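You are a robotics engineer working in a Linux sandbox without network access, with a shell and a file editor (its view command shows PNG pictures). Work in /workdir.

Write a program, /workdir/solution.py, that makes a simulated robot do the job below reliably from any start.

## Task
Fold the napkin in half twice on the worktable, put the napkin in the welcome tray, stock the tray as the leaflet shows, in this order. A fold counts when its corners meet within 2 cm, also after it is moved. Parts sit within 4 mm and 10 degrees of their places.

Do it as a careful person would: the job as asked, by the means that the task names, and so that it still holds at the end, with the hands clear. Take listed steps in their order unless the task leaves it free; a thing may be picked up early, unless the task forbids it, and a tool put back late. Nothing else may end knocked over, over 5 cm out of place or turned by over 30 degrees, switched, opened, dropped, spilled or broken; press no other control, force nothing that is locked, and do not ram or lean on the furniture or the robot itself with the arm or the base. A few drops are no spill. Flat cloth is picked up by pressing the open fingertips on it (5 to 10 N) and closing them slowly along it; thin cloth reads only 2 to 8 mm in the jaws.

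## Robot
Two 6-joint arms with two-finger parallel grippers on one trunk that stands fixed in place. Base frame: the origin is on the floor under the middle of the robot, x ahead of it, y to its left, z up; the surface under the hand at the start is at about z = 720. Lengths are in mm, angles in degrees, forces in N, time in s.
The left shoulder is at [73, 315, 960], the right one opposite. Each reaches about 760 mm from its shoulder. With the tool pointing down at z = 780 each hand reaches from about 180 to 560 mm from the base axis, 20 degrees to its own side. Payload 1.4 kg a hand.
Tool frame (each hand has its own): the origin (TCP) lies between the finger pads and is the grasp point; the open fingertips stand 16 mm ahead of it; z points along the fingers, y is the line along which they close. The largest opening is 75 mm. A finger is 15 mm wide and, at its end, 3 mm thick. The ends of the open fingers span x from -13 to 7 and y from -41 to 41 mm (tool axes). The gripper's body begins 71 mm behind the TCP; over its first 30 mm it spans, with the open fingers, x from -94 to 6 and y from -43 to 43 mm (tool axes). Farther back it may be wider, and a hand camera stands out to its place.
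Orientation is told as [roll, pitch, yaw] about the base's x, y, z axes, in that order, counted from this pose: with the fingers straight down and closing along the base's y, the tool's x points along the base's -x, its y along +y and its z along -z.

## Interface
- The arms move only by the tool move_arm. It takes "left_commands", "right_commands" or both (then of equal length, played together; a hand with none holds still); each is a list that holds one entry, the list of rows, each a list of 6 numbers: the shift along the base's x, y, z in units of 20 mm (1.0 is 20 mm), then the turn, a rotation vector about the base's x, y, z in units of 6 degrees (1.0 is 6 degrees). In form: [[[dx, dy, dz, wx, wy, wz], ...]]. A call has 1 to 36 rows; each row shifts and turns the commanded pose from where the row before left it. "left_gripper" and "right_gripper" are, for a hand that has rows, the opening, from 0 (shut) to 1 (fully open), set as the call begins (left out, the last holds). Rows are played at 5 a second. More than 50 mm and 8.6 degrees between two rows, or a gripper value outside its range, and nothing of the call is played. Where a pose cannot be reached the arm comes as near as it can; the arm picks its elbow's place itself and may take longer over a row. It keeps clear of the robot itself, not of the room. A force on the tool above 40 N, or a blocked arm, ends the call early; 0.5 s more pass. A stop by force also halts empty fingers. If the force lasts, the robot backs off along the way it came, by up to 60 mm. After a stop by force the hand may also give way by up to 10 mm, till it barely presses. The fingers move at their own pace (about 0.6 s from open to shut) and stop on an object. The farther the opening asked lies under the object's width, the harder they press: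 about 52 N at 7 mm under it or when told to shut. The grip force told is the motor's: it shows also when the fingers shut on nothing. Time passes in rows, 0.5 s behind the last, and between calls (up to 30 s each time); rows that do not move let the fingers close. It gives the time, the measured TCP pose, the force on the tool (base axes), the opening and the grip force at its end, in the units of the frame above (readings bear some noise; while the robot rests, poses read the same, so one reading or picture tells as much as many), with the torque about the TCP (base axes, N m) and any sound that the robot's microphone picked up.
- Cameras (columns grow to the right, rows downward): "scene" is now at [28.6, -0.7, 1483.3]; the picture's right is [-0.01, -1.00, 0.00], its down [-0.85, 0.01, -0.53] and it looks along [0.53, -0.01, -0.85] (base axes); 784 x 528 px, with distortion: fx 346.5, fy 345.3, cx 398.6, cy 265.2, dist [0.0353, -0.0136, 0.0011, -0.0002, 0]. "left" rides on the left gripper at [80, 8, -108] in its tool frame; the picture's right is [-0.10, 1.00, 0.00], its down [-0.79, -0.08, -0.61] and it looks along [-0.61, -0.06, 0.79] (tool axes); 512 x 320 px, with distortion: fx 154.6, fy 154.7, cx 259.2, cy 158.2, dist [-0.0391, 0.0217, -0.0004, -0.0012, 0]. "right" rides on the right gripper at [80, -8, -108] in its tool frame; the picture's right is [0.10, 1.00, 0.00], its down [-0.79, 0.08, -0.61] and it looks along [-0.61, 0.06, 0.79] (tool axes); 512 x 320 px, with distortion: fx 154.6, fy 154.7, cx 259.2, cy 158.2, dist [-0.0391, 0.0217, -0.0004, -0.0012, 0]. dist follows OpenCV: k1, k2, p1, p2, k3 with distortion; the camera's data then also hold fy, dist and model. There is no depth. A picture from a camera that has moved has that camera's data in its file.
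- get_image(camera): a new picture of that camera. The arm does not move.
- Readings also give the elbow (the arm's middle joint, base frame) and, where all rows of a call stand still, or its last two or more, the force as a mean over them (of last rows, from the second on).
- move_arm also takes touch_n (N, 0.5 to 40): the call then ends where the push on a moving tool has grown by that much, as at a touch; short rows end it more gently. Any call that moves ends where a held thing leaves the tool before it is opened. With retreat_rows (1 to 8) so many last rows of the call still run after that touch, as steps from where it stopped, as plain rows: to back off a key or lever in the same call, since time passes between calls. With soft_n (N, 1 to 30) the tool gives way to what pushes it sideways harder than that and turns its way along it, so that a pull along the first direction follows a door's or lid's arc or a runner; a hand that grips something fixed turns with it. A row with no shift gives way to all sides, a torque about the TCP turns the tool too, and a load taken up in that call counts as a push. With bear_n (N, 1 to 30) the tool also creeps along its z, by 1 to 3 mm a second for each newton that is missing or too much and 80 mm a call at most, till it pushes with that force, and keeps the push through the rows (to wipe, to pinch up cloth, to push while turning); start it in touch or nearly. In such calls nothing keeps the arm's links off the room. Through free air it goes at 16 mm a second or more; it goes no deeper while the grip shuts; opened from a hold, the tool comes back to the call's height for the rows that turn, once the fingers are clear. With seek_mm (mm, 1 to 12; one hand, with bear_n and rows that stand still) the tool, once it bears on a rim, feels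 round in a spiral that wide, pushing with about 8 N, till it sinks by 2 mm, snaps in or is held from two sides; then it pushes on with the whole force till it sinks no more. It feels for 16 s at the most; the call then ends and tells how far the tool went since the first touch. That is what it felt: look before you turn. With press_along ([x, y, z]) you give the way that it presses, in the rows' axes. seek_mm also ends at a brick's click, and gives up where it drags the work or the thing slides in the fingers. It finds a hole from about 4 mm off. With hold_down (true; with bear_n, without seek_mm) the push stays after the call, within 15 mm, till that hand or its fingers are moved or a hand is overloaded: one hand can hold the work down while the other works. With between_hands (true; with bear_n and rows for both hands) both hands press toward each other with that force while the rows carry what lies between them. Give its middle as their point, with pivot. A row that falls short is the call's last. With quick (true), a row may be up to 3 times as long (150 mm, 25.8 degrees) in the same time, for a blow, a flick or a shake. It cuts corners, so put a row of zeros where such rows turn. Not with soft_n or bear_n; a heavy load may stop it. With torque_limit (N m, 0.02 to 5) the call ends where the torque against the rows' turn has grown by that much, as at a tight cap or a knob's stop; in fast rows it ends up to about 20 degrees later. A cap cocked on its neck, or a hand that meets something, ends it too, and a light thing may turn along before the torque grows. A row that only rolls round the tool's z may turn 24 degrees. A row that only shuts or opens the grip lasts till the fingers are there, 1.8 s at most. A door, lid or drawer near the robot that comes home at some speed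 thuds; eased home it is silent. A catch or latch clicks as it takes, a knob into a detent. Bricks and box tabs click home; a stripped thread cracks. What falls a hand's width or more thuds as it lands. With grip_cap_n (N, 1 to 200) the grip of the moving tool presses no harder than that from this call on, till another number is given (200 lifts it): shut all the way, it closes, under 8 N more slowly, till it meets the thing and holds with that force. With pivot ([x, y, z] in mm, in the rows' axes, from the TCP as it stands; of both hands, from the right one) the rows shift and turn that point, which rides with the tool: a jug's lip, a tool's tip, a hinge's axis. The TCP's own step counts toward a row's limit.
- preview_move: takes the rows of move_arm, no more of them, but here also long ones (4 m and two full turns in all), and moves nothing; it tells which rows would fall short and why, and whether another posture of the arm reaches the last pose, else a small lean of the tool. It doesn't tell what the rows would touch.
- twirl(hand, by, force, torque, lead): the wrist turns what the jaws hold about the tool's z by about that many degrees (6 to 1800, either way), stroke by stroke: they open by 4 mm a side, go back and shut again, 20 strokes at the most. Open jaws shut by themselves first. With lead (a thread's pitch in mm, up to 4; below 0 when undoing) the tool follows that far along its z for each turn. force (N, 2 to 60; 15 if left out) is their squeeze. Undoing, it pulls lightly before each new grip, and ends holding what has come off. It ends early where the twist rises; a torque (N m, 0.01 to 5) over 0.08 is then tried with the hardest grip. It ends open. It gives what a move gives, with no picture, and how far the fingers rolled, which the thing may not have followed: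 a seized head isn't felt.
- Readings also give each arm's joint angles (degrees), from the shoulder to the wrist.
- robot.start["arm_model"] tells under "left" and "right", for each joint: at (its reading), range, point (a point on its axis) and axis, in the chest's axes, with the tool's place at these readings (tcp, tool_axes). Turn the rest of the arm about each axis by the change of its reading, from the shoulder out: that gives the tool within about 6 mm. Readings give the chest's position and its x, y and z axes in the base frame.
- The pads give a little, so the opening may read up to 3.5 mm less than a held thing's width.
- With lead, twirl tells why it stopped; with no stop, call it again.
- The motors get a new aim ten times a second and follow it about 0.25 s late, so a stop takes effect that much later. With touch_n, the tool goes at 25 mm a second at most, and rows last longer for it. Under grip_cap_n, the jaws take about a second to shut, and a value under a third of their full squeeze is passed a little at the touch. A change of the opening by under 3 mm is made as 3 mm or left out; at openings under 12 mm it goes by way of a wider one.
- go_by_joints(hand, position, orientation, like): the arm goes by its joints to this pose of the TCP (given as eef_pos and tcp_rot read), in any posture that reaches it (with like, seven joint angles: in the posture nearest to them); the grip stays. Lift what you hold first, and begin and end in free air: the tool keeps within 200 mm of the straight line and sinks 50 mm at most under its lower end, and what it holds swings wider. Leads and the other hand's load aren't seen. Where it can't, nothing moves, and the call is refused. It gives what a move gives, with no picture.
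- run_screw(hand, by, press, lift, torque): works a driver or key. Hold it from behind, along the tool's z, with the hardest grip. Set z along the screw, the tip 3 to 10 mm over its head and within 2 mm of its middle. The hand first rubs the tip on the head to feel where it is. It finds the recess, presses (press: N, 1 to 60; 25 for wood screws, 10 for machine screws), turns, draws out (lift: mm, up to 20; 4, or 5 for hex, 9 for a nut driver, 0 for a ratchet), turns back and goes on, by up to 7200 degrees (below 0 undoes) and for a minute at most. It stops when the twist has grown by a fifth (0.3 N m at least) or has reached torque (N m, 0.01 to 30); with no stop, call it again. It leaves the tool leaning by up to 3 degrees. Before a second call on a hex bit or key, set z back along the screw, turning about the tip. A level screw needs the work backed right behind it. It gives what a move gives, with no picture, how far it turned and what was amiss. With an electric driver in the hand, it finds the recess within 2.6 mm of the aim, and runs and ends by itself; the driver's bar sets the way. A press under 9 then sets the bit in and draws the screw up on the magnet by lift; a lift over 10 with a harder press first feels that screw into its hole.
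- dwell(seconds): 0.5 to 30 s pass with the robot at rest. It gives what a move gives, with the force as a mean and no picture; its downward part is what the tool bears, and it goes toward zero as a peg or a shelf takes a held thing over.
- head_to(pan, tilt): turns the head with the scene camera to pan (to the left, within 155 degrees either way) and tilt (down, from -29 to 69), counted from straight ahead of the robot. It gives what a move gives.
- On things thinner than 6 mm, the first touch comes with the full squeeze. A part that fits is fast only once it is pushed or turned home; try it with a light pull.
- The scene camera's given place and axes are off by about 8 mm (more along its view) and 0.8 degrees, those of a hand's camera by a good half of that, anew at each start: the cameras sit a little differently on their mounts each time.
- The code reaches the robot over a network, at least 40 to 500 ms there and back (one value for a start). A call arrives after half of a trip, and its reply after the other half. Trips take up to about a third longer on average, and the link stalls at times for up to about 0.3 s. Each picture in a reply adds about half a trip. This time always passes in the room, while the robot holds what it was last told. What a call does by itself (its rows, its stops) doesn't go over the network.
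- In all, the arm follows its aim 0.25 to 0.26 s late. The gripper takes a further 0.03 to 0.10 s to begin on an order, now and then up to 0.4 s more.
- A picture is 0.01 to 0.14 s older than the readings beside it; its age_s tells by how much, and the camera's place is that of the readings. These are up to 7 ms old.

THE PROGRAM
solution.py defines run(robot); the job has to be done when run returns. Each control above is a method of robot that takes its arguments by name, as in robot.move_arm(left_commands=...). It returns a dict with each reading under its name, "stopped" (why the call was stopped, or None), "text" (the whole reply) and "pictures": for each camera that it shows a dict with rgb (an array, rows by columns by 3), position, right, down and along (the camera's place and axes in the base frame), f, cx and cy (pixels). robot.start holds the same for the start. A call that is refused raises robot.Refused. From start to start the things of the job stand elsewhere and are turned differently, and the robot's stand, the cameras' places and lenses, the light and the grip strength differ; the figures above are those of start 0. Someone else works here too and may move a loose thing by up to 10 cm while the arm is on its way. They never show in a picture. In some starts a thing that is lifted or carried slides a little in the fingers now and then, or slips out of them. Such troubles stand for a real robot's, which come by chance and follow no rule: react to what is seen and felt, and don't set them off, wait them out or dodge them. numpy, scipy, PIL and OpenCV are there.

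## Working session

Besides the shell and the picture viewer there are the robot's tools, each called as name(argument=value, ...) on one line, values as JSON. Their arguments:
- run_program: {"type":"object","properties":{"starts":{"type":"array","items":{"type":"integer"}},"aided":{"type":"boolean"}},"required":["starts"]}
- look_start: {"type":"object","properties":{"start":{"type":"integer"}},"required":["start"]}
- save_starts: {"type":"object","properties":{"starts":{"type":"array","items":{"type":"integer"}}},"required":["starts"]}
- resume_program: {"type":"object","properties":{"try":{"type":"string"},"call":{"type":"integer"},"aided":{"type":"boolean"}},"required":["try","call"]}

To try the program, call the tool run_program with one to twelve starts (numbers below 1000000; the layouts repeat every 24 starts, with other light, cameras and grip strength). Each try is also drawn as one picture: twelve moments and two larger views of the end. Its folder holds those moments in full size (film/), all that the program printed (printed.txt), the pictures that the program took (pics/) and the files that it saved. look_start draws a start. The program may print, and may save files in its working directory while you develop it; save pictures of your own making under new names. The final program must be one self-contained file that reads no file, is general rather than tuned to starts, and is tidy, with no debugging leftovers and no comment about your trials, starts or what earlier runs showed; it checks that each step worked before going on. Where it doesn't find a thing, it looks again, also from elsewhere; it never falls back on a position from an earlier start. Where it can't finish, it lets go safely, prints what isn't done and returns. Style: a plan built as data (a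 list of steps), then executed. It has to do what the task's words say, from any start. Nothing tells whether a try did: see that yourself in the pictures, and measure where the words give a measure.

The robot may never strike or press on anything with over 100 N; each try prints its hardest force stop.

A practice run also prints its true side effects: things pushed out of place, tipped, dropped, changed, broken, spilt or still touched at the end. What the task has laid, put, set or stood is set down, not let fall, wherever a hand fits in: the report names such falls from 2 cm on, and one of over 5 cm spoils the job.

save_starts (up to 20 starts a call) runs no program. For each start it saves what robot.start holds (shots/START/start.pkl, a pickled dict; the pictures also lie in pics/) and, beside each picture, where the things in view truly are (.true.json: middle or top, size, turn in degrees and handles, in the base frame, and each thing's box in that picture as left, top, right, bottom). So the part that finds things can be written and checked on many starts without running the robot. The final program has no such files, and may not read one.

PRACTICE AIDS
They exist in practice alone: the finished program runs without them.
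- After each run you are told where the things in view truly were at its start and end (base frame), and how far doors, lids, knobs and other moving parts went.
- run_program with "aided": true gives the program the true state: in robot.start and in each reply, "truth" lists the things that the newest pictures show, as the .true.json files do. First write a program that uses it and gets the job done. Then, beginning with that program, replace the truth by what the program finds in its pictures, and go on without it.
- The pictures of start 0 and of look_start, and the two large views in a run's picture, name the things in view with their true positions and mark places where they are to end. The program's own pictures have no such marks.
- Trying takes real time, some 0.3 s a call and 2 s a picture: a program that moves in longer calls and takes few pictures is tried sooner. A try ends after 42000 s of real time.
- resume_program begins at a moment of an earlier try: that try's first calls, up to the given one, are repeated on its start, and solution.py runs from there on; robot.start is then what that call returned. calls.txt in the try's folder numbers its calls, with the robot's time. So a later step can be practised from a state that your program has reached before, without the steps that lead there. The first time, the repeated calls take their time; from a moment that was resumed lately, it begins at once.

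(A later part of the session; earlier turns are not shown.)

```bash
cd /workdir/dev; cat src/a_geometry.py src/b_table.py
```

```text
"""Folds the napkin twice, lays it in the welcome tray and stocks the tray as the leaflet shows.

Lengths are in mm. A pose is a pair (position, rotation matrix). The head camera, levelled on the
table's edges, gives a map of the table top. Hand pictures are matched to that map, which tells
where the soft arms truly are; all work is done in the frame of that map.
"""
import copy
import itertools
from dataclasses import dataclass, field, replace

import cv2
import numpy as np
from scipy import ndimage
from scipy.optimize import least_squares, minimize
from scipy.spatial.transform import Rotation

# ---------------------------------------------------------------- geometry

X, Y, Z = np.eye(3)
DOWN = np.diag([-1.0, 1.0, -1.0])
JOINTS = [0, 1, 3, 4, 5, 6]


class Trouble(Exception):
    """A step did not work out."""


def first(candidates, complaint):
    """The first candidate that is not None."""
    for candidate in candidates:
        if candidate is not None:
            return candidate
    raise Trouble(complaint)


def norm(v):
    return float(np.linalg.norm(v))


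def unit(v):
    v = np.asarray(v, float)
    return v / max(norm(v), 1e-9)


def flat(v):
    return np.array([v[0], v[1], 0.0])


def at_height(p, z):
    return np.array([p[0], p[1], z], float)


def heading(degrees):
    return np.array([np.cos(np.radians(degrees)), np.sin(np.radians(degrees)), 0.0])


def bearing(v):
    return float(np.degrees(np.arctan2(v[1], v[0])))


def wrap(degrees, period=360.0):
    return (degrees + period / 2) % period - period / 2


def turn(vector):
    return cv2.Rodrigues(np.asarray(vector, float))[0]


def turn_of(R):
    return Rotation.from_matrix(R).as_rotvec()


def angle_between(R, S):
    return float(np.degrees(np.arccos(np.clip((np.trace(R.T @ S) - 1) / 2, -1, 1))))


def tool(yaw, lean=0.0, roll=0.0):
    """Fingers down, the camera behind them as seen along `yaw`, the tips leaning ahead by `lean`."""
    return Rotation.from_euler('xyz', [roll, -lean, yaw], degrees=True).as_matrix() @ DOWN


def blend(a, b, t):
    return a[0] + t * (b[0] - a[0]), turn(t * turn_of(b[1] @ a[1].T)) @ a[1]


def shifted(pose, by):
    return pose[0] + by, pose[1]


class Chain:
    """An arm's kinematics."""

    def __init__(self, model, chest):
        P = np.array(model['point'], float)[JOINTS] + chest
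        A = np.array([unit(a) for a in np.array(model['axis'], float)[JOINTS]])
        p = np.array(model['tcp'], float) + chest
        R = Rotation.from_matrix(np.array(model['tool_axes']).T).as_matrix()
        for i, a in enumerate(np.radians(model['at'])[JOINTS]):
            back = turn(-a * A[i])
            P[i + 1:] = P[i] + (P[i + 1:] - P[i]) @ back.T
            A[i + 1:] = A[i + 1:] @ back.T
            p, R = P[i] + back @ (p - P[i]), back @ R
        self.P, self.A, self.p, self.R = P, A, p, R
        self.low, self.high = np.radians(np.array(model['range'])[JOINTS]).T
        self.base = flat(P[0])

    def frames(self, q):
        """The tool's pose, and a point and the axis of each joint."""
        R, t = np.eye(3), np.zeros(3)
        P, A = np.zeros((6, 3)), np.zeros((6, 3))
        for i in range(6):
            P[i], A[i] = R @ self.P[i] + t, R @ self.A[i]
            R = R @ turn(q[i] * self.A[i])
            t = P[i] - R @ self.P[i]
        return R @ self.p + t, R @ self.R, P, A

    def pose(self, q):
        return self.frames(q)[:2]

    def solve(self, pose, q=None, margin=2.0):
        """Joint angles for a pose, `margin` degrees inside their ranges (the elbow thrice that); None if there are none."""
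        p, R = pose
        low, high = self.low + np.radians(margin), self.high - np.radians(margin)
        low[2] += np.radians(max(2 * margin, 0))
        if q is None:
            q = np.array([np.radians(bearing(p - self.base)) * self.A[0][2], 0.9, 1.1, 0.9, 1.57, 0.0])
            q[5] = np.clip(turn_of(self.pose(q)[1].T @ R)[2] * (self.A[5] @ self.R[:, 2]), -2, 2)
        q = np.clip(q, low, high)
        for _ in range(30):
            at, Rat, P, A = self.frames(q)
            e = np.concatenate([p - at, 200 * cv2.Rodrigues(R @ Rat.T)[0].ravel()])
            if np.abs(e).max() < 0.05:
                return q
            arm = at - P
            J = np.vstack([(A[:, [1, 2, 0]] * arm[:, [2, 0, 1]] - A[:, [2, 0, 1]] * arm[:, [1, 2, 0]]).T, 200 * A.T])
            dq = np.linalg.solve(J.T @ J + 10 * np.eye(6), J.T @ e)
            new = np.clip(q + dq * min(1, 0.5 / np.abs(dq).max()), low, high)
            if np.abs(new - q).max() < 2e-3 and np.abs(e).max() > 3:
                break
            q = new
        return None


class View:
    """A picture with its camera."""

    def __init__(self, picture):
        self.rgb = picture['rgb']
        self.p = np.array(picture['position'], float)
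        axes = np.array([picture['right'], picture['down'], picture['along']], float)
        self.R = Rotation.from_matrix(axes.T).as_matrix()
        self.K = np.array([[picture['f'], 0, picture['cx']], [0, picture['fy'], picture['cy']], [0, 0, 1.0]])
        self.dist = np.array(picture['dist'], float)

    def placed(self, p, R):
        view = copy.copy(self)
        view.p, view.R = p, R
        return view

    def moved(self, shift, spin=np.zeros(3)):
        return self.placed(self.p + shift, turn(spin) @ self.R)

    def project(self, points):
        c = (np.asarray(points, float) - self.p) @ self.R
        z = np.maximum(c[..., 2], 1e-3)
        x, y = np.clip(c[..., 0] / z, -3, 3), np.clip(c[..., 1] / z, -3, 3)
        k1, k2, p1, p2 = self.dist[:4]
        r2 = np.minimum(x * x + y * y, 4.0)
        g = 1 + k1 * r2 + k2 * r2 * r2
        u = x * g + 2 * p1 * x * y + p2 * (r2 + 2 * x * x)
        v = y * g + p1 * (r2 + 2 * y * y) + 2 * p2 * x * y
        return np.stack([u * self.K[0, 0] + self.K[0, 2], v * self.K[1, 1] + self.K[1, 2]], -1)

    def rays(self, uv):
        uv = np.asarray(uv, float)
        n = cv2.undistortPointsIter(uv.reshape(-1, 1, 2), self.K, self.dist, None, None, (3, 20, 1e-6)).reshape(-1, 2)
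        return (np.c_[n, np.ones(len(n))] @ self.R.T).reshape(uv.shape[:-1] + (3,))

    def on_plane(self, uv, z):
        d = self.rays(uv)
        return self.p + d * ((z - self.p[2]) / d[..., 2:])

    def shows(self, uv, pad=2):
        h, w = self.rgb.shape[:2]
        return (uv[..., 0] > pad) & (uv[..., 0] < w - 1 - pad) & (uv[..., 1] > pad) & (uv[..., 1] < h - 1 - pad)


def sample(image, uv):
    grid = uv.astype(np.float32) if uv.ndim == 3 else uv.astype(np.float32).reshape(1, -1, 2)
    out = cv2.remap(image, grid[..., 0], grid[..., 1], cv2.INTER_LINEAR, borderMode=cv2.BORDER_REPLICATE)
    return out.reshape(uv.shape[:-1] + image.shape[2:])


def blur(image, sigma):
    return cv2.GaussianBlur(np.asarray(image, np.float32), (0, 0), sigma)


def logs(rgb):
    return np.log(rgb.astype(np.float32) + 8)


def disc(radius):
    return cv2.getStructuringElement(cv2.MORPH_ELLIPSE, (2 * radius + 1, 2 * radius + 1))


def grow(mask, radius):
    return cv2.dilate(mask.astype(np.uint8), disc(radius)) > 0


def shrink(mask, radius):
    return cv2.erode(mask.astype(np.uint8), disc(radius)) > 0
# ---------------------------------------------------------------- the table as a map

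TABLE_Z = 720.0
TABLE_SIZE = np.array([800.0, 1230.0])
TABLE_THICK = 25.0
CELL = 2.0


def find_edge(view, middle, out, half, search):
    """Pixels on the straight edge near `middle` at which wood ends towards `out`."""
    along = np.cross(out, Z)
    s, t = np.arange(-search, search + 1.0), np.linspace(-half, half, 90)
    columns = np.arange(len(t))
    uv = view.project(middle + s[:, None, None] * out + t[None, :, None] * along)
    light = blur(logs(view.rgb)[..., :2].mean(-1), 0.6)
    drop = -np.gradient(blur(sample(light, uv), 0.8), axis=0) * view.shows(uv)
    yellow = blur(sample(view.rgb[..., 1].astype(np.float32) - view.rgb[..., 2], uv), 2)
    merit = np.clip(drop, 0, 0.06) * np.clip(np.roll(yellow, 12, axis=0) / 45, 0, 1) ** 2
    lines = np.concatenate([np.clip(np.arange(len(s))[:, None] + np.round(slope * t).astype(int), 0, len(s) - 1)
                            for slope in np.linspace(-0.06, 0.06, 49)])
    rows = np.clip(lines[merit[lines, columns].sum(1).argmax()] + np.arange(-4, 5)[:, None], 0, len(s) - 1)
    w = np.maximum(drop[rows, columns], 0) ** 3
    good = w.max(0) > 0.012 ** 3
    if good.sum() < 5:
        raise Trouble('an edge of the table is not seen')
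    at = (w * s[rows]).sum(0)[good] / w.sum(0)[good]
    return view.project(middle + at[:, None] * out + t[good, None] * along)


def level_on_table(view):
    """The head's view, corrected so that the table has its true shape, and the table's middle."""
    deep, wide = TABLE_SIZE
    under = TABLE_Z - TABLE_THICK
    near = find_edge(view, np.array([280, 0, under]), -X, 480, 120)
    x = np.median(view.on_plane(near, under)[:, 0])
    right = find_edge(view, np.array([x + deep / 2, -wide / 2 - 20, TABLE_Z]), -Y, deep / 2 - 20, 220)
    y = np.median(view.on_plane(right, TABLE_Z)[:, 1])
    left = find_edge(view, np.array([x + deep / 2, y + wide, TABLE_Z]), Y, deep / 2 - 20, 50)
    far = find_edge(view, np.array([x + deep, y + 220, TABLE_Z]), X, 180, 50)
    edges = [(near, under, 0, -deep / 2, 1.0), (right, TABLE_Z, 1, -wide / 2, 1.0),
             (left, TABLE_Z, 1, wide / 2, 1.0), (far, TABLE_Z, 0, deep / 2, 3.0)]

    def gaps(a):
        v = view.moved(a[:3], np.radians(a[3:6]))
        spin = turn(np.radians(a[8]) * Z)
        return [(((v.on_plane(uv, z) - flat(a[6:8])) @ spin)[:, k] - at) / spread for uv, z, k, at, spread in edges]

    a = np.r_[np.zeros(6), x + deep / 2, y + wide / 2, 0]
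    for loss in ('soft_l1', 'cauchy'):
        a = least_squares(lambda a: np.concatenate(gaps(a) + [a[:3] / 8, a[3:6] / 0.7, a[8:] / 0.3]),
                          a, loss=loss, f_scale=1.5).x
    if min((np.abs(g) < 1.5).sum() for g in gaps(a)[:3]) < 45 or abs(a[2]) > 45 or norm(a[3:6]) > 3.5:
        raise Trouble("the table's edges do not fit together")
    return view.moved(a[:3], np.radians(a[3:6])), a[6:8]


def bare_wood(rgb, seen):
    """Where a picture from above shows wood, knots included."""
    L = logs(rgb)
    red, yellow, light = blur(L[..., 0] - L[..., 1], 0.8), blur(L[..., 1] - L[..., 2], 0.8), L[..., 1]
    warm = seen & (yellow > 0.2) & (red > -0.05) & (light > 4.0)
    if warm.sum() < 50:
        return warm
    red0, yellow0 = np.median(red[warm]), np.median(yellow[warm])
    wood = seen & (np.abs(red - red0) < 0.16) & (np.abs(yellow - yellow0) < 0.2) & (light > 3.8)
    _, labels, stats, _ = cv2.connectedComponentsWithStats((~wood).astype(np.uint8))
    for i in np.flatnonzero(stats[:, 4] < 330):
        left, top, w, h = stats[i, :4]
        box = np.s_[top:top + h, left:left + w]
        spot = labels[box] == i
        r = red[box][spot]
        if i and r.mean() > red0 and r.max() < red0 + 0.6 and yellow[box][spot].min() > 0.1 and seen[box][spot].all():
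            wood[box] |= spot
    return shrink(wood, 2)


def grain(light, mask, fine, coarse):
    """The wood's pattern, free of shadows and exposure."""
    m = mask.astype(np.float32)

    def mean(a, sigma):
        return blur(a * m, sigma) / (blur(m, sigma) + 1e-4)

    band = (mean(light, fine) - mean(light, coarse)) * m
    return band / np.sqrt(mean(band * band, 3 * coarse) + 0.012 ** 2)


def brightness(rgb):
    return logs(rgb)[..., 1:].mean(-1)


class TableMap:
    """The table top from straight above."""

    def __init__(self, middle):
        self.low, self.high = middle - TABLE_SIZE / 2, middle + TABLE_SIZE / 2
        x, y = np.meshgrid(*[np.arange(a, b - 1e-6, CELL) for a, b in zip(self.low, self.high)], indexing='ij')
        self.points = np.stack([x, y, np.full(x.shape, TABLE_Z)], -1)
        self.light = np.zeros(x.shape, np.float32)
        self.known = np.zeros(x.shape, bool)

    def add(self, view, covered):
        """Takes in the bare wood of a head picture where the map has none yet."""
        uv = view.project(self.points)
        rgb = sample(view.rgb.astype(np.float32), uv)
        bare = bare_wood(rgb, view.shows(uv)) & ~covered
        bare[:3] = bare[-3:] = bare[:, :3] = bare[:, -3:] = False
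        light, both = brightness(rgb), bare & self.known
        light += blur((self.light - light) * both, 12) / (blur(both, 12) + 1e-4)
        self.light = np.where(self.known, self.light, light)
        self.known |= bare

    def locate(self, view, covered, search):
        """A hand's view moved to where it fits the map, how well it fits and the spread of its pose."""
        reach = min(2.3 * (view.p[2] - TABLE_Z), 420)
        (i, j), n = ((view.p[:2] - self.low) / CELL).astype(int), int(reach / CELL)
        box = np.s_[max(i - n, 0):max(i + n, 0), max(j - n, 0):max(j + n, 0)]
        P, light = self.points[box], self.light[box]
        if min(light.shape) < 20:
            return view, 0.0, None
        usable = self.known[box] & ~covered[box] & (np.linalg.norm(P[..., :2] - view.p[:2], axis=-1) < reach)
        rgb = view.rgb.astype(np.float32)
        coloured = shrink(np.ptp(cv2.blur(rgb, (3, 3)), axis=-1) > 22, 2).astype(np.float32)

        def from_above(v, image, k=1):
            uv = v.project(P[::k, ::k])
            return sample(image, uv), v.shows(uv) & ((P[::k, ::k] - v.p) @ v.R[:, 2] > 20) & (sample(coloured, uv) > 0.9)

        if search:
            pad, soft, tries = 8, blur(brightness(rgb), 0.8), []
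            target = np.pad(grain(cv2.blur(light, (2, 2))[::2, ::2], usable[::2, ::2], 0.8, 4), pad)
            back = -134 * view.R[:, 2]
            for spin in np.radians(list(itertools.product(np.arange(-6, 7, 2), repeat=3))):
                v = view.moved(turn(spin) @ back - back, spin)
                pattern = np.clip(grain(*from_above(v, soft, 2), 0.8, 4), -2, 2)
                _, top, _, at = cv2.minMaxLoc(cv2.matchTemplate(target, pattern, cv2.TM_CCORR))
                tries.append((top, v.moved((flat(at[::-1]) - flat([pad, pad])) * 2 * CELL)))
            view = max(tries, key=lambda t: t[0])[1]
        for fine, coarse, rounds in ((2.5, 10, 5), (1.2, 5, 8)):
            image, seen = from_above(view, rgb)
            wood = bare_wood(image, seen) & usable
            use = shrink(wood, 1)
            if use.sum() < 400:
                return view, 0.0, None
            a = grain(light, wood, fine, coarse)
            for _ in range(rounds):
                b = grain(brightness(from_above(view, rgb)[0]), wood, fine, coarse)
                gx, gy = (g[use] for g in np.gradient((a + b) / 2, CELL))
                d = (P - view.p)[use]
                n = np.c_[gx, gy, -(gx * d[:, 0] + gy * d[:, 1]) / d[:, 2]]
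                J, e = np.c_[n, np.cross(d, n)], (b - a)[use]
                w = 1 / (1 + (blur((b - a) ** 2, 4)[use] / 0.4) ** 2) / (1 + e * e)
                H = (J * w[:, None]).T @ J + np.diag([0.3, 0.3, 0.3, 3e3, 3e3, 3e3])
                step = np.linalg.solve(H, J.T @ (w * e))
                view = view.moved(step[:3], step[3:])
                if norm(step[:3]) < 0.1:
                    break
        fit = (a * b)[use].mean() / np.sqrt((a * a)[use].mean() * (b * b)[use].mean())
        return view, float(fit), 20 * np.linalg.inv(H)
```

```bash
cd /workdir/dev; cat src/c_arms.py src/d_room.py
```

```text
# ---------------------------------------------------------------- the arms

FULL_OPENING = 75.0
TIP = 16.0
SHORT = 'a hand fell short of its way'
# A joint stops this far short of its command, held by friction.
SLACK = np.radians([0.33, 1.12, 0.88, 0.7, 0.56, 0.62])
# In small steps: how far it stops short after turning back, how far it slips on when it does not,
# and the scatter of both.
SLACK_BACK = np.radians([0.24, 1.04, 0.82, 0.62, 0.55, 0.55])
SLIP = np.radians([0.02, 0.03, 0.17, 0.14, 0.08, 0.15])
SCATTER_BACK = np.radians([0.11, 0.33, 0.28, 0.2, 0.14, 0.16])
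SCATTER_ON = np.radians([0.11, 0.15, 0.2, 0.2, 0.16, 0.15])
# The outlines of the two fingertips in the right hand's picture, in pixels from their apexes,
# and where such an apex is on the tool.
TIP_OUTLINES = [np.array([[-1, 4.3], [-3.2, 4.6], [-6.8, 8.1], [-17.2, 20], [-27.7, 28], [-1.1, 28], [-0.2, 20], [-0.2, 4.6]]),
                np.array([[1.3, 4.3], [-0.5, 4.6], [-1.8, 8.3], [-3.2, 12.3], [-3.6, 28], [23.3, 28], [15.3, 20], [3.1, 4.6]])]
TIP_APEXES = np.array([[8.4, -38.8, 17.8], [8.4, 38.8, 17.8]])
# Spheres (x, y, z, radius) in the tool's frame: a shut finger, and the rest of the hand with its camera.
FINGER = np.array([[x, r, z, r] for z, back, r in ((14, 2, 2), (7, -8, 2.3), (0, -14, 2.8), (-10, -22, 3.5), (-20, -29, 4.5),
                                                  (-32, -38, 6), (-46, -58, 8), (-60, -80, 11))
                   for x in np.linspace(back, 7 - r, int((7 - back) / (2 * r + 3)) + 2)])
HAND = np.array([[x, y, -87, 17] for x in (-78, -44, -10) for y in (-28, 0, 28)]
                + [[-44, 0, -125, 40], [-66, 0, -166, 42], [-22, 0, -166, 42], [-44, 0, -205, 45]]
                + [[25, 0, -135, 12], [55, 0, -125, 12], [85, 0, -116, 25]])


def find_tip(image, outline, expected):
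    """The pixel of a fingertip's apex, dark before a bright ground, and how well it matches."""
    apex = np.array([27 if outline[:, 0].mean() < 0 else 16, 4])
    shape = np.zeros((30 * 8, 44 * 8), np.uint8)
    cv2.fillPoly(shape, [np.round((outline + apex + 0.5) * 8 - 0.5).astype(np.int32)], 255)
    shape = blur(cv2.resize(shape, (44, 30), interpolation=cv2.INTER_AREA), 0.9)
    u, v = np.round(expected - apex - 14).astype(int)
    score = cv2.matchTemplate(-np.clip(image[v:v + 58, u:u + 72], 70, 160), shape, cv2.TM_CCOEFF_NORMED)
    _, top, _, at = cv2.minMaxLoc(cv2.resize(score, None, fx=10, fy=10, interpolation=cv2.INTER_CUBIC))
    return np.array([u, v]) + apex + (np.array(at) - 4.5) / 10, top


class Arm:
    """One arm: its readings, and what the pictures have taught about where it truly is."""

    def __init__(self, name, start):
        self.name, self.side = name, (1 if name == 'left' else -1)
        self.chain = Chain(start['arm_model'][name], np.array(start['chest position']))
        self.update(start)
        self.lag = np.zeros(6)
        camera = View(start['pictures'][name])
        p, R = self.read
        self.camera = camera.placed(R.T @ (camera.p - p), R.T @ camera.R)
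        self.mount = np.zeros(3)
        self.backdrops, self.tips = [], [(None, 0.0)] * 2
        self.fixes = []
        self.weights = None

    def update(self, reply):
        roll, pitch, yaw = reply[self.name + '_tcp_rot']
        self.read = np.array(reply[self.name + '_eef_pos'], float), tool(yaw, -pitch, roll)
        q = np.radians(reply[self.name + '_joint angles'])[JOINTS]
        exact = self.chain.solve(self.read, q, -3)
        self.q = exact if exact is not None and np.abs(exact - q).max() < 0.01 else q
        self.opening = reply[self.name + '_opening']
        self.squeeze = reply[self.name + '_finger_force']
        self.force = np.array(reply[self.name + '_contact_force'], float)

    def fit_mount(self, rgb):
        """Shifts the camera on the tool so that the open fingertips are where its pictures show them."""
        self.backdrops.append(rgb[..., 0].astype(np.float32))
        images = self.backdrops[-1], np.percentile(self.backdrops, 85, axis=0).astype(np.float32)
        outlines = TIP_OUTLINES if self.side < 0 else [o * [-1, 1] for o in TIP_OUTLINES[::-1]]
        for i, expected in enumerate(self.camera.project(TIP_APEXES)):
            found = [find_tip(image, outlines[i], expected) for image in images]
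            self.tips[i] = max(found + [self.tips[i]], key=lambda tip: tip[1])
        if self.tip_match > 0.8:
            tips = np.array([uv for uv, _ in self.tips])
            self.mount = least_squares(lambda m: np.r_[(self.camera.moved(m).project(TIP_APEXES) - tips).ravel() / 0.3, m / 5],
                                       np.zeros(3)).x
            self.weights = None

    @property
    def tip_match(self):
        return min(match for _, match in self.tips)

    def _features(self, pose):
        return np.concatenate([pose[0] / 220, pose[1][:, 2] / 0.9, pose[1][:, 0] / 2.0])

    def _plane(self, pose):
        return turn(np.radians(bearing(pose[0] - self.chain.base)) * Z)

    @staticmethod
    def _kernel(a, b):
        d = ((a[:, None] - b[None]) ** 2).sum(-1)
        parts = np.stack([np.ones_like(d), np.exp(-d / 2), np.exp(-d / 0.08)])
        spread = np.array([[6, 7, 0.8]] * 3 + [np.radians([3.5, 1.0, 0.12])] * 3)
        return np.tensordot(spread ** 2, parts, 1)

    def _learn(self):
        """Gaussian-process regression of the true pose's offset from the read one."""
        fixes, offsets, noise = self.fixes[-80:], [], []
        for age, (read, seen, spread) in enumerate(fixes[::-1]):
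            R = seen.R @ self.camera.R.T
            lever = -R @ (self.camera.p + self.mount)
            S = self._plane(read).T
            offsets.append(np.r_[S @ (seen.p + lever - read[0]), S @ turn_of(R @ read[1].T)])
            T = np.block([[S, S @ np.cross(np.eye(3), lever).T], [np.zeros((3, 3)), S]])
            stale = np.r_[[1.0] * 3, np.radians([0.15] * 3)] * min(age, 1)
            noise.append(np.diag(T @ spread @ T.T) * (1 if age else 0.3) + stale ** 2)
        self.places = np.array([self._features(read) for read, _, _ in fixes[::-1]])
        K = self._kernel(self.places, self.places)
        self.weights = np.array([np.linalg.solve(K[k] + np.diag(np.array(noise)[:, k]), np.array(offsets)[:, k])
                                 for k in range(6)])

    def _offset(self, read):
        if not self.fixes:
            return np.zeros(3), np.eye(3)
        if self.weights is None:
            self._learn()
        e = (self._kernel(self._features(read)[None], self.places)[:, 0] * self.weights).sum(1)
        S = self._plane(read)
        return S @ e[:3], turn(S @ e[3:])

    def to_true(self, read):
        shift, spin = self._offset(read)
        return read[0] + shift, spin @ read[1]

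    def to_read(self, pose):
        read = pose
        for _ in range(3):
            shift, spin = self._offset(read)
            read = pose[0] - shift, spin.T @ pose[1]
        return read

    @property
    def pose(self):
        return self.to_true(self.read)

    def joints(self, pose, near=None, margin=3.0):
        return self.chain.solve(self.to_read(pose), near, margin)

    def view_from(self, pose, view):
        return view.placed(pose[0] + pose[1] @ (self.camera.p + self.mount), pose[1] @ self.camera.R)

    def shape(self, q, opening):
        """Spheres that fill the hand and the forearm: their middles and radii."""
        read_p, read_R, P, _ = self.chain.frames(q)
        p, R = self.to_true((read_p, read_R))
        fingers = FINGER + [0, opening / 2, 0, 0]
        hand = np.vstack([fingers, fingers * [1, -1, 1, 1], HAND])
        forearm = P[3] + np.linspace(0, 1, 7)[:, None] * (P[2] - P[3])
        return np.vstack([p + hand[:, :3] @ R.T, forearm]), np.r_[hand[:, 3], [48.0] * 7]

    def along_line(self, *poses):
        """The joints' track for straight moves through the poses."""
        track, a = [self.q], self.pose
        for b in poses:
            n = int(max(norm(b[0] - a[0]) / 20, angle_between(a[1], b[1]) / 6)) + 1
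            for t in np.arange(1, n + 1) / n:
                q = self.joints(blend(a, b, t), track[-1], 4.0 if t < 1 else 1.0)
                if q is not None:
                    track.extend(np.linspace(track[-1], q, int(np.abs(q - track[-1]).max() / 0.2) + 2)[1:])
            if q is None:
                raise Trouble(f'the {self.name} hand cannot reach {b[0].round()}')
            a = b
        return np.array(track)

    def along_joints(self, *stops):
        """The joints' track for even turns through the given joint angles."""
        track = [self.q]
        for q in stops:
            track.extend(np.linspace(track[-1], q, int(np.abs(q - track[-1]).max() / 0.08) + 2)[1:])
        return np.array(track)

    def effort(self, track, pace):
        """For each point of a track, the rows that it takes to get there."""
        poses = [self.chain.pose(q) for q in track]
        steps = [max(norm(b[0] - a[0]) / pace, angle_between(a[1], b[1]) / min(6.0, 0.3 * pace), 1e-6)
                 for a, b in zip(poses, poses[1:])]
        return np.r_[0, np.cumsum(steps)]

    def commands(self, track, pressing):
        """The joint commands that make the joints follow a track in spite of their friction."""
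        lead = self.lag if pressing else np.clip(self.lag, -1.35 * SLACK, 1.35 * SLACK)
        held, commands = track[0].copy(), [track[0] + self.lag]
        for q in track[1:]:
            moving = np.abs(q - held) > np.radians(0.04)
            way = np.sign(q - held)
            lead = np.where(moving & (way * lead < 0.7 * SLACK), way * SLACK, lead)
            held = np.where(moving, q, held)
            commands.append(np.clip(q + lead, self.chain.low + 0.004, self.chain.high - 0.004))
        return np.array(commands)

    def fine_command(self, goal, stiffness):
        """The joint command for a last small correction. Only joints that do more good than harm take part."""
        p, R = self.to_read(goal)
        at, Rat, P, A = self.chain.frames(self.q)
        J = np.vstack([np.cross(A, at - P).T, A.T]) * stiffness[:, None]
        e = np.r_[p - at, turn_of(R @ Rat.T)] * stiffness
        choices = []
        for used in itertools.product((False, True), repeat=6):
            K = J * used
            step = np.linalg.solve(K.T @ K + 300 * np.eye(6), K.T @ e)
            onward = step * self.lag > 0.6 * SLACK_BACK * np.abs(step)
            scatter = K * np.where(onward, SCATTER_ON, SCATTER_BACK)
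            choices.append((norm(e - K @ step) ** 2 + 0.7 * (scatter ** 2).sum(), step, onward))
        _, step, onward = min(choices, key=lambda c: c[0])
        way = np.sign(step)
        back = way * (SLACK_BACK + 0.5 * np.clip(way * self.lag + SLACK_BACK, -0.006, 0.002))
        lead = np.where(onward, self.lag - way * np.minimum(SLIP, 0.5 * np.abs(step)), back)
        return self.q + step + np.where(step == 0, self.lag, lead)


def resampled(track, marks, at):
    return np.array([np.interp(at, marks, column) for column in track.T]).T


def rows_between(poses):
    return np.array([np.r_[(b[0] - a[0]) / 20, np.degrees(turn_of(b[1] @ a[1].T)) / 6] for a, b in zip(poses, poses[1:])])


class Body:
    """The robot: moves in true poses, and pictures with their true cameras."""

    def __init__(self, robot):
        self.robot = robot
        self.left, self.right = Arm('left', robot.start), Arm('right', robot.start)
        self.arms = (self.left, self.right)

    def call(self, control, **arguments):
        try:
            reply = getattr(self.robot, control)(**arguments)
        except self.robot.Refused as refusal:
            raise Trouble(f'{control} was refused: {refusal}')
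        if 'left_eef_pos' in reply:
            for arm in self.arms:
                arm.update(reply)
        return reply

    def picture(self, camera):
        return View(self.call('get_image', camera=camera)['pictures'][camera])

    def play(self, tracks, pace=35.0, rest=1, grips=None, pressing=False, loaded=False, **options):
        """Plays joint tracks together, at about `pace` mm a row. Returns why they ended early, if they did.

        With `pressing` a push that the hands already exert is kept; `loaded` hands may be held back by what they touch.
        """
        efforts = {arm: arm.effort(track, pace) for arm, track in tracks.items()}
        n = int(np.ceil(1.2 * max(e[-1] for e in efforts.values())))
        t = np.linspace(0, 1, n + 1)
        t = np.r_[t - 0.1 * np.sin(2 * np.pi * t) * min(1, 6 / n), np.ones(rest)]
        paths = {arm: resampled(track, efforts[arm], t * efforts[arm][-1]) for arm, track in tracks.items()}
        commands = {arm: arm.commands(path, pressing) for arm, path in paths.items()}
        while True:
            rows = {arm: rows_between([arm.chain.pose(q) for q in c]) for arm, c in commands.items()}
            too_long = np.flatnonzero(np.any([(np.linalg.norm(r[:, :3], axis=1) > 2.4) | (np.linalg.norm(r[:, 3:], axis=1) > 1.4)
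                                              for r in rows.values()], axis=0))
            if not len(too_long):
                break
            commands = {arm: np.insert(c, too_long + 1, (c[too_long] + c[too_long + 1]) / 2, axis=0) for arm, c in commands.items()}
        count = len(next(iter(rows.values())))
        for part in np.array_split(np.arange(count), (count + 35) // 36):
            arguments = {arm.name + '_commands': [r[part].tolist()] for arm, r in rows.items()}
            arguments.update({arm.name + '_gripper': float(np.clip(g / FULL_OPENING, 0, 1)) for arm, g in (grips or {}).items()})
            reply = self.call('move_arm', **arguments, **options)
            if reply['stopped'] or 'out of reach' in reply['text']:
                for arm in tracks:
                    arm.lag = np.zeros(6)
                return reply['stopped'] or SHORT
        for arm in tracks:
            arm.lag = commands[arm][-1] - arm.q
            if not pressing and not loaded:
                steps = np.diff(paths[arm][max(n - 4, 0):n + 1], axis=0)
                last = steps.sum(0)
                sure = (np.abs(last) > np.radians(1.0)) & (np.abs(steps).sum(0) < 1.01 * np.abs(last))
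                give = np.radians(0.3)
                middle, half = np.where(sure, np.sign(last) * SLACK, 0), np.where(sure, give, SLACK + give)
                arm.lag = np.clip(arm.lag, middle - half, middle + half)
        return None

    def follow(self, tracks, **options):
        """Plays joint tracks that have to run to about their end."""
        why = self.play(tracks, **options)
        if why and (why != SHORT or any(norm(arm.chain.pose(track[-1])[0] - arm.read[0]) > 25 for arm, track in tracks.items())):
            raise Trouble(why)

    def move(self, ways, **options):
        """Straight moves through poses, for one arm or both."""
        self.follow({arm: arm.along_line(*poses) for arm, poses in ways.items()}, **options)

    def settle(self, goals, within=1.0, rounds=4, upright=0.5, degrees=1.5):
        """Small moves until the hands are at their goals. `upright` weighs errors in height."""
        stiffness = np.r_[1, 1, upright, [np.degrees(within / degrees)] * 3]
        for _ in range(rounds):
            errors = {arm: np.r_[goal[0] - arm.pose[0], turn_of(goal[1] @ arm.pose[1].T)] * stiffness
                      for arm, goal in goals.items()}
            commands = {arm: arm.fine_command(goals[arm], stiffness) for arm, e in errors.items()
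                        if max(norm(e[:3]), norm(e[3:])) > within}
            arguments = {}
            for arm, command in commands.items():
                path = np.linspace(arm.q + arm.lag, command, 3)
                if np.abs(path[-1] - path[0]).max() > 1e-4:
                    rows = rows_between([arm.chain.pose(q) for q in path[[0, 1, 2, 2]]])
                    arguments[arm.name + '_commands'] = [rows.tolist()]
            if not arguments:
                return
            stopped = self.call('move_arm', **arguments)['stopped']
            for arm, command in commands.items():
                arm.lag = np.zeros(6) if stopped else np.clip(command - arm.q, -2 * SLACK, 2 * SLACK)

    def grip(self, openings, rows=2, **options):
        arguments = {}
        for arm, opening in openings.items():
            arguments[arm.name + '_commands'] = [[[0.0] * 6] * rows]
            arguments[arm.name + '_gripper'] = float(np.clip(opening / FULL_OPENING, 0, 1))
        return self.call('move_arm', **arguments, **options)

    def look(self, arm, table, covered):
        """A hand's picture with its true camera. Its match with the map teaches the arm where it is."""
        given = self.picture(arm.name)
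        R = given.R @ arm.camera.R.T
        read = given.p - R @ arm.camera.p, R
        if arm.opening > FULL_OPENING - 0.5 and len(arm.backdrops) < 16:
            arm.fit_mount(given.rgb)
        guess = arm.view_from(arm.to_true(read), given)
        settled = len(arm.fixes) > 2
        view, fit, spread = table.locate(guess, covered, not arm.fixes)
        if arm.fixes and fit < 0.6 and not settled:
            view, fit, spread = table.locate(guess, covered, True)
        close = norm(view.p - guess.p) < 25 and angle_between(view.R, guess.R) < 3
        self.last_fit = fit, view, guess, spread
        if fit > 0.62 and (close or not settled or fit > 0.8):
            arm.fixes.append((read, view, spread * (0.3 / (1.1 - fit)) ** -2))
            arm.weights = None
        return arm.view_from(arm.to_true(read), given)
# ---------------------------------------------------------------- solids and clearances


@dataclass
class Solid:
    """A box, or a cylinder along its own z."""
    centre: np.ndarray
    axes: np.ndarray
    half: np.ndarray
    round: bool = False

    def distance(self, points):
        c = np.abs((points - self.centre) @ self.axes)
        d = np.stack([np.hypot(c[..., 0], c[..., 1]), c[..., 2]], -1) - self.half[1:] if self.round else c - self.half
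        return np.linalg.norm(np.maximum(d, 0), axis=-1) + np.minimum(d.max(-1), 0)


def block(low, high):
    return Solid((np.array(low) + high) / 2, np.eye(3), (np.array(high) - low) / 2)


def furniture(table):
    """The robot's platform and the cabinets beside the table."""
    (near, right), (_, left) = table.low, table.high
    return [block([-300, -420, 600], [170, 420, 862]),
            block([near + 280, left, 600], [1500, 1500, 865]), block([near + 280, -1500, 600], [1500, right, 865])]


def clearance(spheres, solids):
    middles, radii = spheres
    return min([(solid.distance(middles) - radii).min() for solid in solids], default=1e3)


def gap_between(a, b):
    return (np.linalg.norm(a[0][:, None] - b[0][None], axis=-1) - a[1][:, None] - b[1][None]).min()
```

```bash
cd /workdir/dev; cat src/g_cloth.py src/k_hands.py
```

```text
# ---------------------------------------------------------------- seeing the napkin

NAPKIN = 288.0
CHECK = 27.0


@dataclass
class Bend:
    """A convex bend of an outline: its point, the ways along the outline from it, and its angle."""
    point: np.ndarray
    ahead: np.ndarray
    behind: np.ndarray
    angle: float
    index: int

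    @property
    def inward(self):
        return heading(bearing(self.ahead) + self.angle / 2)

    @property
    def hold(self):
        """Where to pinch it, and the hand's yaw."""
        inset = np.clip(19 / np.tan(np.radians(self.angle / 2)), 15, 38)
        return self.point + inset * self.inward, bearing(self.inward)


@dataclass
class Cloth:
    """The napkin's outline on the table, counter-clockwise, a point every two millimetres.

    `weave` holds, for each point, four times the direction of the checks beside it as a complex number.
    """
    outline: np.ndarray
    weave: np.ndarray
    mask: np.ndarray

    @property
    def area(self):
        return cv2.contourArea(self.outline[:, :2].astype(np.float32))

    @property
    def middle(self):
        m = cv2.moments(self.outline[:, :2].astype(np.float32))
        return np.array([m['m10'] / m['m00'], m['m01'] / m['m00'], TABLE_Z])

    def corners(self):
        """The corners of the four straight sides that fit the outline best: near right, far right, far left, near left."""
        box = cv2.boxPoints(cv2.minAreaRect(self.outline[:, :2].astype(np.float32))).astype(float)
        box = np.c_[box, np.full(4, TABLE_Z)]
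        box = box[np.argsort([bearing(p - box.mean(0)) for p in box])]
        sides = []
        for a, b in zip(box, np.roll(box, -1, axis=0)):
            u = unit(b - a)
            n = np.cross(Z, u)
            s, d = (self.outline - a) @ u, (self.outline - a) @ n
            near = (np.abs(s / norm(b - a) - 0.5) < 0.42) & (d < 0.4 * np.abs((box - a) @ n).max())
            slope, offset = np.polyfit(s[near], d[near], 1) if near.sum() > 5 else (0, 0)
            sides.append((a + offset * n, u + slope * n))
        return np.array([p + u * np.linalg.lstsq(np.c_[u, -v], q - p, rcond=None)[0][0]
                         for (p, u), (q, v) in zip(sides[-1:] + sides[:-1], sides)])

    def sides(self):
        """The lengths of the right, far, left and near side."""
        corners = self.corners()
        return np.linalg.norm(np.roll(corners, -1, axis=0) - corners, axis=1)

    def bends(self):
        n = 14
        ahead, behind = (np.roll(self.outline, k, axis=0) - self.outline for k in (-n, n))
        angles = np.degrees(np.arctan2(np.cross(ahead, behind)[:, 2], (ahead * behind).sum(1))) % 360
        bends = []
        for i in np.flatnonzero((angles == ndimage.minimum_filter1d(angles, 2 * n + 1, mode='wrap')) & (angles < 165)):
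            sides = [self.outline.take(i + way * np.arange(4, 24), axis=0, mode='wrap') for way in (1, -1)]
            u, v = (unit(side[10:].mean(0) - side[:10].mean(0)) for side in sides)
            along = np.linalg.lstsq(np.c_[u, -v], sides[1].mean(0) - sides[0].mean(0), rcond=None)[0][0]
            tip = sides[0].mean(0) + along * u - self.outline[i]
            bends.append(Bend(self.outline[i] + unit(tip) * min(norm(tip), 6), u, v, (bearing(v) - bearing(u)) % 360, i))
        return [bend for bend in bends if bend.angle < 165]

    def hems(self):
        """Stretches of the outline between two bends as (merit, start, end). Long, straight ones along the checks are best."""
        found = []
        for a, b in itertools.permutations(self.bends(), 2):
            chord = b.point - a.point
            part = np.arange(a.index, a.index + (b.index - a.index) % len(self.outline)) % len(self.outline)
            if 110 < norm(chord) < 1.25 * NAPKIN and 2 * len(part) < 1.5 * norm(chord):
                off = np.abs((self.outline[part] - a.point) @ np.cross(Z, unit(chord)))
                along = (self.weave[part] * np.exp(-4j * np.radians(bearing(chord)))).real
                merit = norm(chord) * (0.3 + 0.7 * along.mean()) - 2.5 * off.mean() - 3 * max(norm(chord) - NAPKIN - 14, 0)
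                found.append((merit - sum(0.4 * max(bend.angle - 100, 0) for bend in (a, b)), a, b))
        return sorted(found, key=lambda hem: -hem[0])

    def far_sides(self):
        """For a heap: pairs of bends, far enough apart for two hands, as (merit, right, left). The farthest are best."""
        return [(2 * (a.point[0] + b.point[0]), a, b) for a, b in itertools.permutations(self.bends(), 2)
                if b.point[1] - a.point[1] > 105]


def find_cloth(view, table, height=TABLE_Z + 3):
    """The largest patch of red and white checks on the table."""
    points = table.points + (height - TABLE_Z) * Z
    uv = view.project(points)
    L = logs(sample(view.rgb.astype(np.float32), uv))
    red, yellow = blur(L[..., 0] - L[..., 1], 0.5), blur(L[..., 1] - L[..., 2], 0.6)
    wood = table.known & view.shows(uv)
    paler = np.median(yellow[wood]) - yellow
    pale = (paler > 0.165) & (L.max(-1) > 3.7) & view.shows(uv)
    checks = shrink(pale & (red > np.median(red[wood]) + 0.3), 1)
    count, labels, stats, _ = cv2.connectedComponentsWithStats(shrink(grow(pale & grow(checks, 15), 1), 2).astype(np.uint8))
    if count < 2 or stats[1:, 4].max() * CELL ** 2 < 6000:
        raise Trouble('the napkin is not seen')
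    mask = ndimage.binary_fill_holes(grow(labels == 1 + stats[1:, 4].argmax(), 2) & pale)
    fine = cv2.resize(blur(mask, 0.8), None, fx=2, fy=2) > 0.5
    contour = max(cv2.findContours(fine.astype(np.uint8), cv2.RETR_EXTERNAL, cv2.CHAIN_APPROX_NONE)[0], key=len)[:, 0]
    line = table.low + (contour[:, ::-1] - 0.5) * CELL / 2
    line = ndimage.gaussian_filter1d(line, 1.5, axis=0, mode='wrap')
    if cv2.contourArea(line.astype(np.float32), True) < 0:
        line = line[::-1]
    marks = np.r_[0, np.cumsum(np.linalg.norm(np.diff(line, axis=0), axis=1))]
    line = resampled(line, marks, np.arange(0, marks[-1], 2))
    cells = tuple(np.clip((line - table.low) / CELL, 0, np.array(mask.shape) - 1).astype(int).T)
    inner = shrink(mask, 1)
    pattern = (red - blur(red * inner, 5) / (blur(inner, 5) + 1e-4)) * inner
    ways, power = np.arange(0, 180, 15), []
    for way in ways:
        phase = points @ heading(way) * 2 * np.pi / CHECK
        power.append(blur(blur(pattern * np.cos(phase), 6) ** 2 + blur(pattern * np.sin(phase), 6) ** 2, 4)[cells])
    weave = np.exp(4j * np.radians(ways)) @ power / (np.sum(power, axis=0) + 1e-9)
    weave /= np.abs(weave) + 0.15
    return Cloth(np.c_[line, np.full(len(line), TABLE_Z)], weave, mask)
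# ---------------------------------------------------------------- moving about

# The point of the shut fingers that touches the table.
NIB = np.array([5.0, 0.0, 13.0])
TRAVEL_Z = 880.0
ARM_GAP = 34.0


def nib_of(pose):
    return pose[0] + pose[1] @ NIB


def by_nib(point, R):
    return point - R @ NIB, R


class Worker:
    """The robot at its table: pictures, and ways through the room."""

    def __init__(self, robot):
        self.body = Body(robot)
        self.left, self.right = self.arms = self.body.arms
        self.head = self.table = self.covered = None

    def solids(self):
        return furniture(self.table) if self.table else []

    def other(self, arm):
        return self.right if arm is self.left else self.left

    def leaned(self, arm, point, R, margin=7.0, least=-30, room=-1e3):
        """The pose with the nib at a point, leaned outward from `R` as little as reach and room allow."""
        axis = np.cross(unit(flat(point) - arm.chain.base), Z)
        for lean in sorted(range(least, 90, 5), key=abs):
            pose = by_nib(point, turn(np.radians(lean) * axis) @ R)
            q = arm.joints(pose, margin=margin)
            if q is not None and (room < 0 or clearance(arm.shape(q, 30), self.solids()) > room):
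                return pose
        raise Trouble(f'the {arm.name} hand cannot reach {point.round()}')

    @staticmethod
    def gap(poses, opening):
        """How far hands at these poses are from each other."""
        shapes = [arm.shape(arm.joints(pose, margin=1), opening) for arm, pose in poses.items()]
        return gap_between(*shapes) if len(shapes) > 1 else np.inf

    def raised(self, arm, pose, by):
        try:
            return self.leaned(arm, nib_of(pose) + by * Z, pose[1], 5.0, room=10.0)
        except Trouble:
            return self.leaned(arm, nib_of(pose) + by * Z, pose[1], 3.0)

    def tracks_apart(self, tracks):
        """Whether the arms keep clear of each other when they follow these tracks together."""
        shapes = []
        for arm in self.arms:
            track = tracks.get(arm, np.array([arm.q, arm.q]))
            marks = arm.effort(track, 40)
            shapes.append([arm.shape(q, arm.opening) for q in resampled(track, marks, np.linspace(0, marks[-1], 16))])
        gaps = [gap_between(*two) for two in zip(*shapes)]
        return min(gaps) > min(ARM_GAP + 12, gaps[0], gaps[-1]) - 4

    def way_over(self, arm, goal, aside):
        """A joint track to a pose, over everything that stands on the table, that comes in from `aside` mm to the arm's side."""
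        ends = [arm.pose, goal] + [self.leaned(arm, nib_of(goal) + aside * arm.side * Y, goal[1], 3.0)] * (aside > 0)
        for extra in (0, 40, 80, 130, 180):
            start, end, *beside = [self.raised(arm, pose, max(TRAVEL_Z + extra - nib_of(pose)[2], 0)) for pose in ends]
            over = arm.along_joints(*[arm.joints(pose, margin=1) for pose in (start, *beside, end)])
            if min(clearance(arm.shape(q, FULL_OPENING), self.solids()) for q in over[min(2, len(over) - 1)::2]) > 12:
                break
        down = [arm.joints(blend(end, goal, t), margin=1) for t in (0.5, 1)]
        return arm.along_joints(*over[1:], *[q for q in down if q is not None])

    def travel(self, goals, grips=None):
        """Takes hands to poses by their joints."""
        low = [arm for arm in goals if nib_of(arm.pose)[2] < TRAVEL_Z - 15]
        if low:
            self.body.move({arm: [self.raised(arm, arm.pose, TRAVEL_Z - nib_of(arm.pose)[2])] for arm in low}, rest=0)
        for aside in (0, 80, 160):
            tracks = {arm: self.way_over(arm, goal, aside) for arm, goal in goals.items()}
            if self.tracks_apart(tracks):
                return self.body.follow(tracks, pace=40, grips=grips)
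            for a, b in itertools.permutations(goals, 2):
                if self.tracks_apart({a: tracks[a]}) and self.tracks_apart({a: tracks[a][[-1, -1]], b: tracks[b]}):
                    for arm in (a, b):
                        self.body.follow({arm: tracks[arm]}, pace=40, grips=grips and {arm: grips[arm]})
                    return None
        self.body.move({arm: [self.leaned(arm, nib_of(arm.pose) + 120 * arm.side * Y, arm.pose[1], 3.0)] for arm in goals})
        self.body.follow({arm: self.way_over(arm, goal, 160) for arm, goal in goals.items()}, pace=40, grips=grips)

    def park(self, *arms):
        """Takes hands out of the head's view of the table."""
        goals = {arm: (np.array([150, arm.side * 555, 1000.0]), tool(arm.side * 70, 10)) for arm in arms or self.arms}
        goals = {arm: goal for arm, goal in goals.items() if norm(goal[0] - arm.pose[0]) > 40}
        if goals:
            self.travel(goals)

    def overview(self):
        return self.body.picture('scene').placed(self.head.p, self.head.R)

    def look(self, arm):
        return self.body.look(arm, self.table, self.covered)
```

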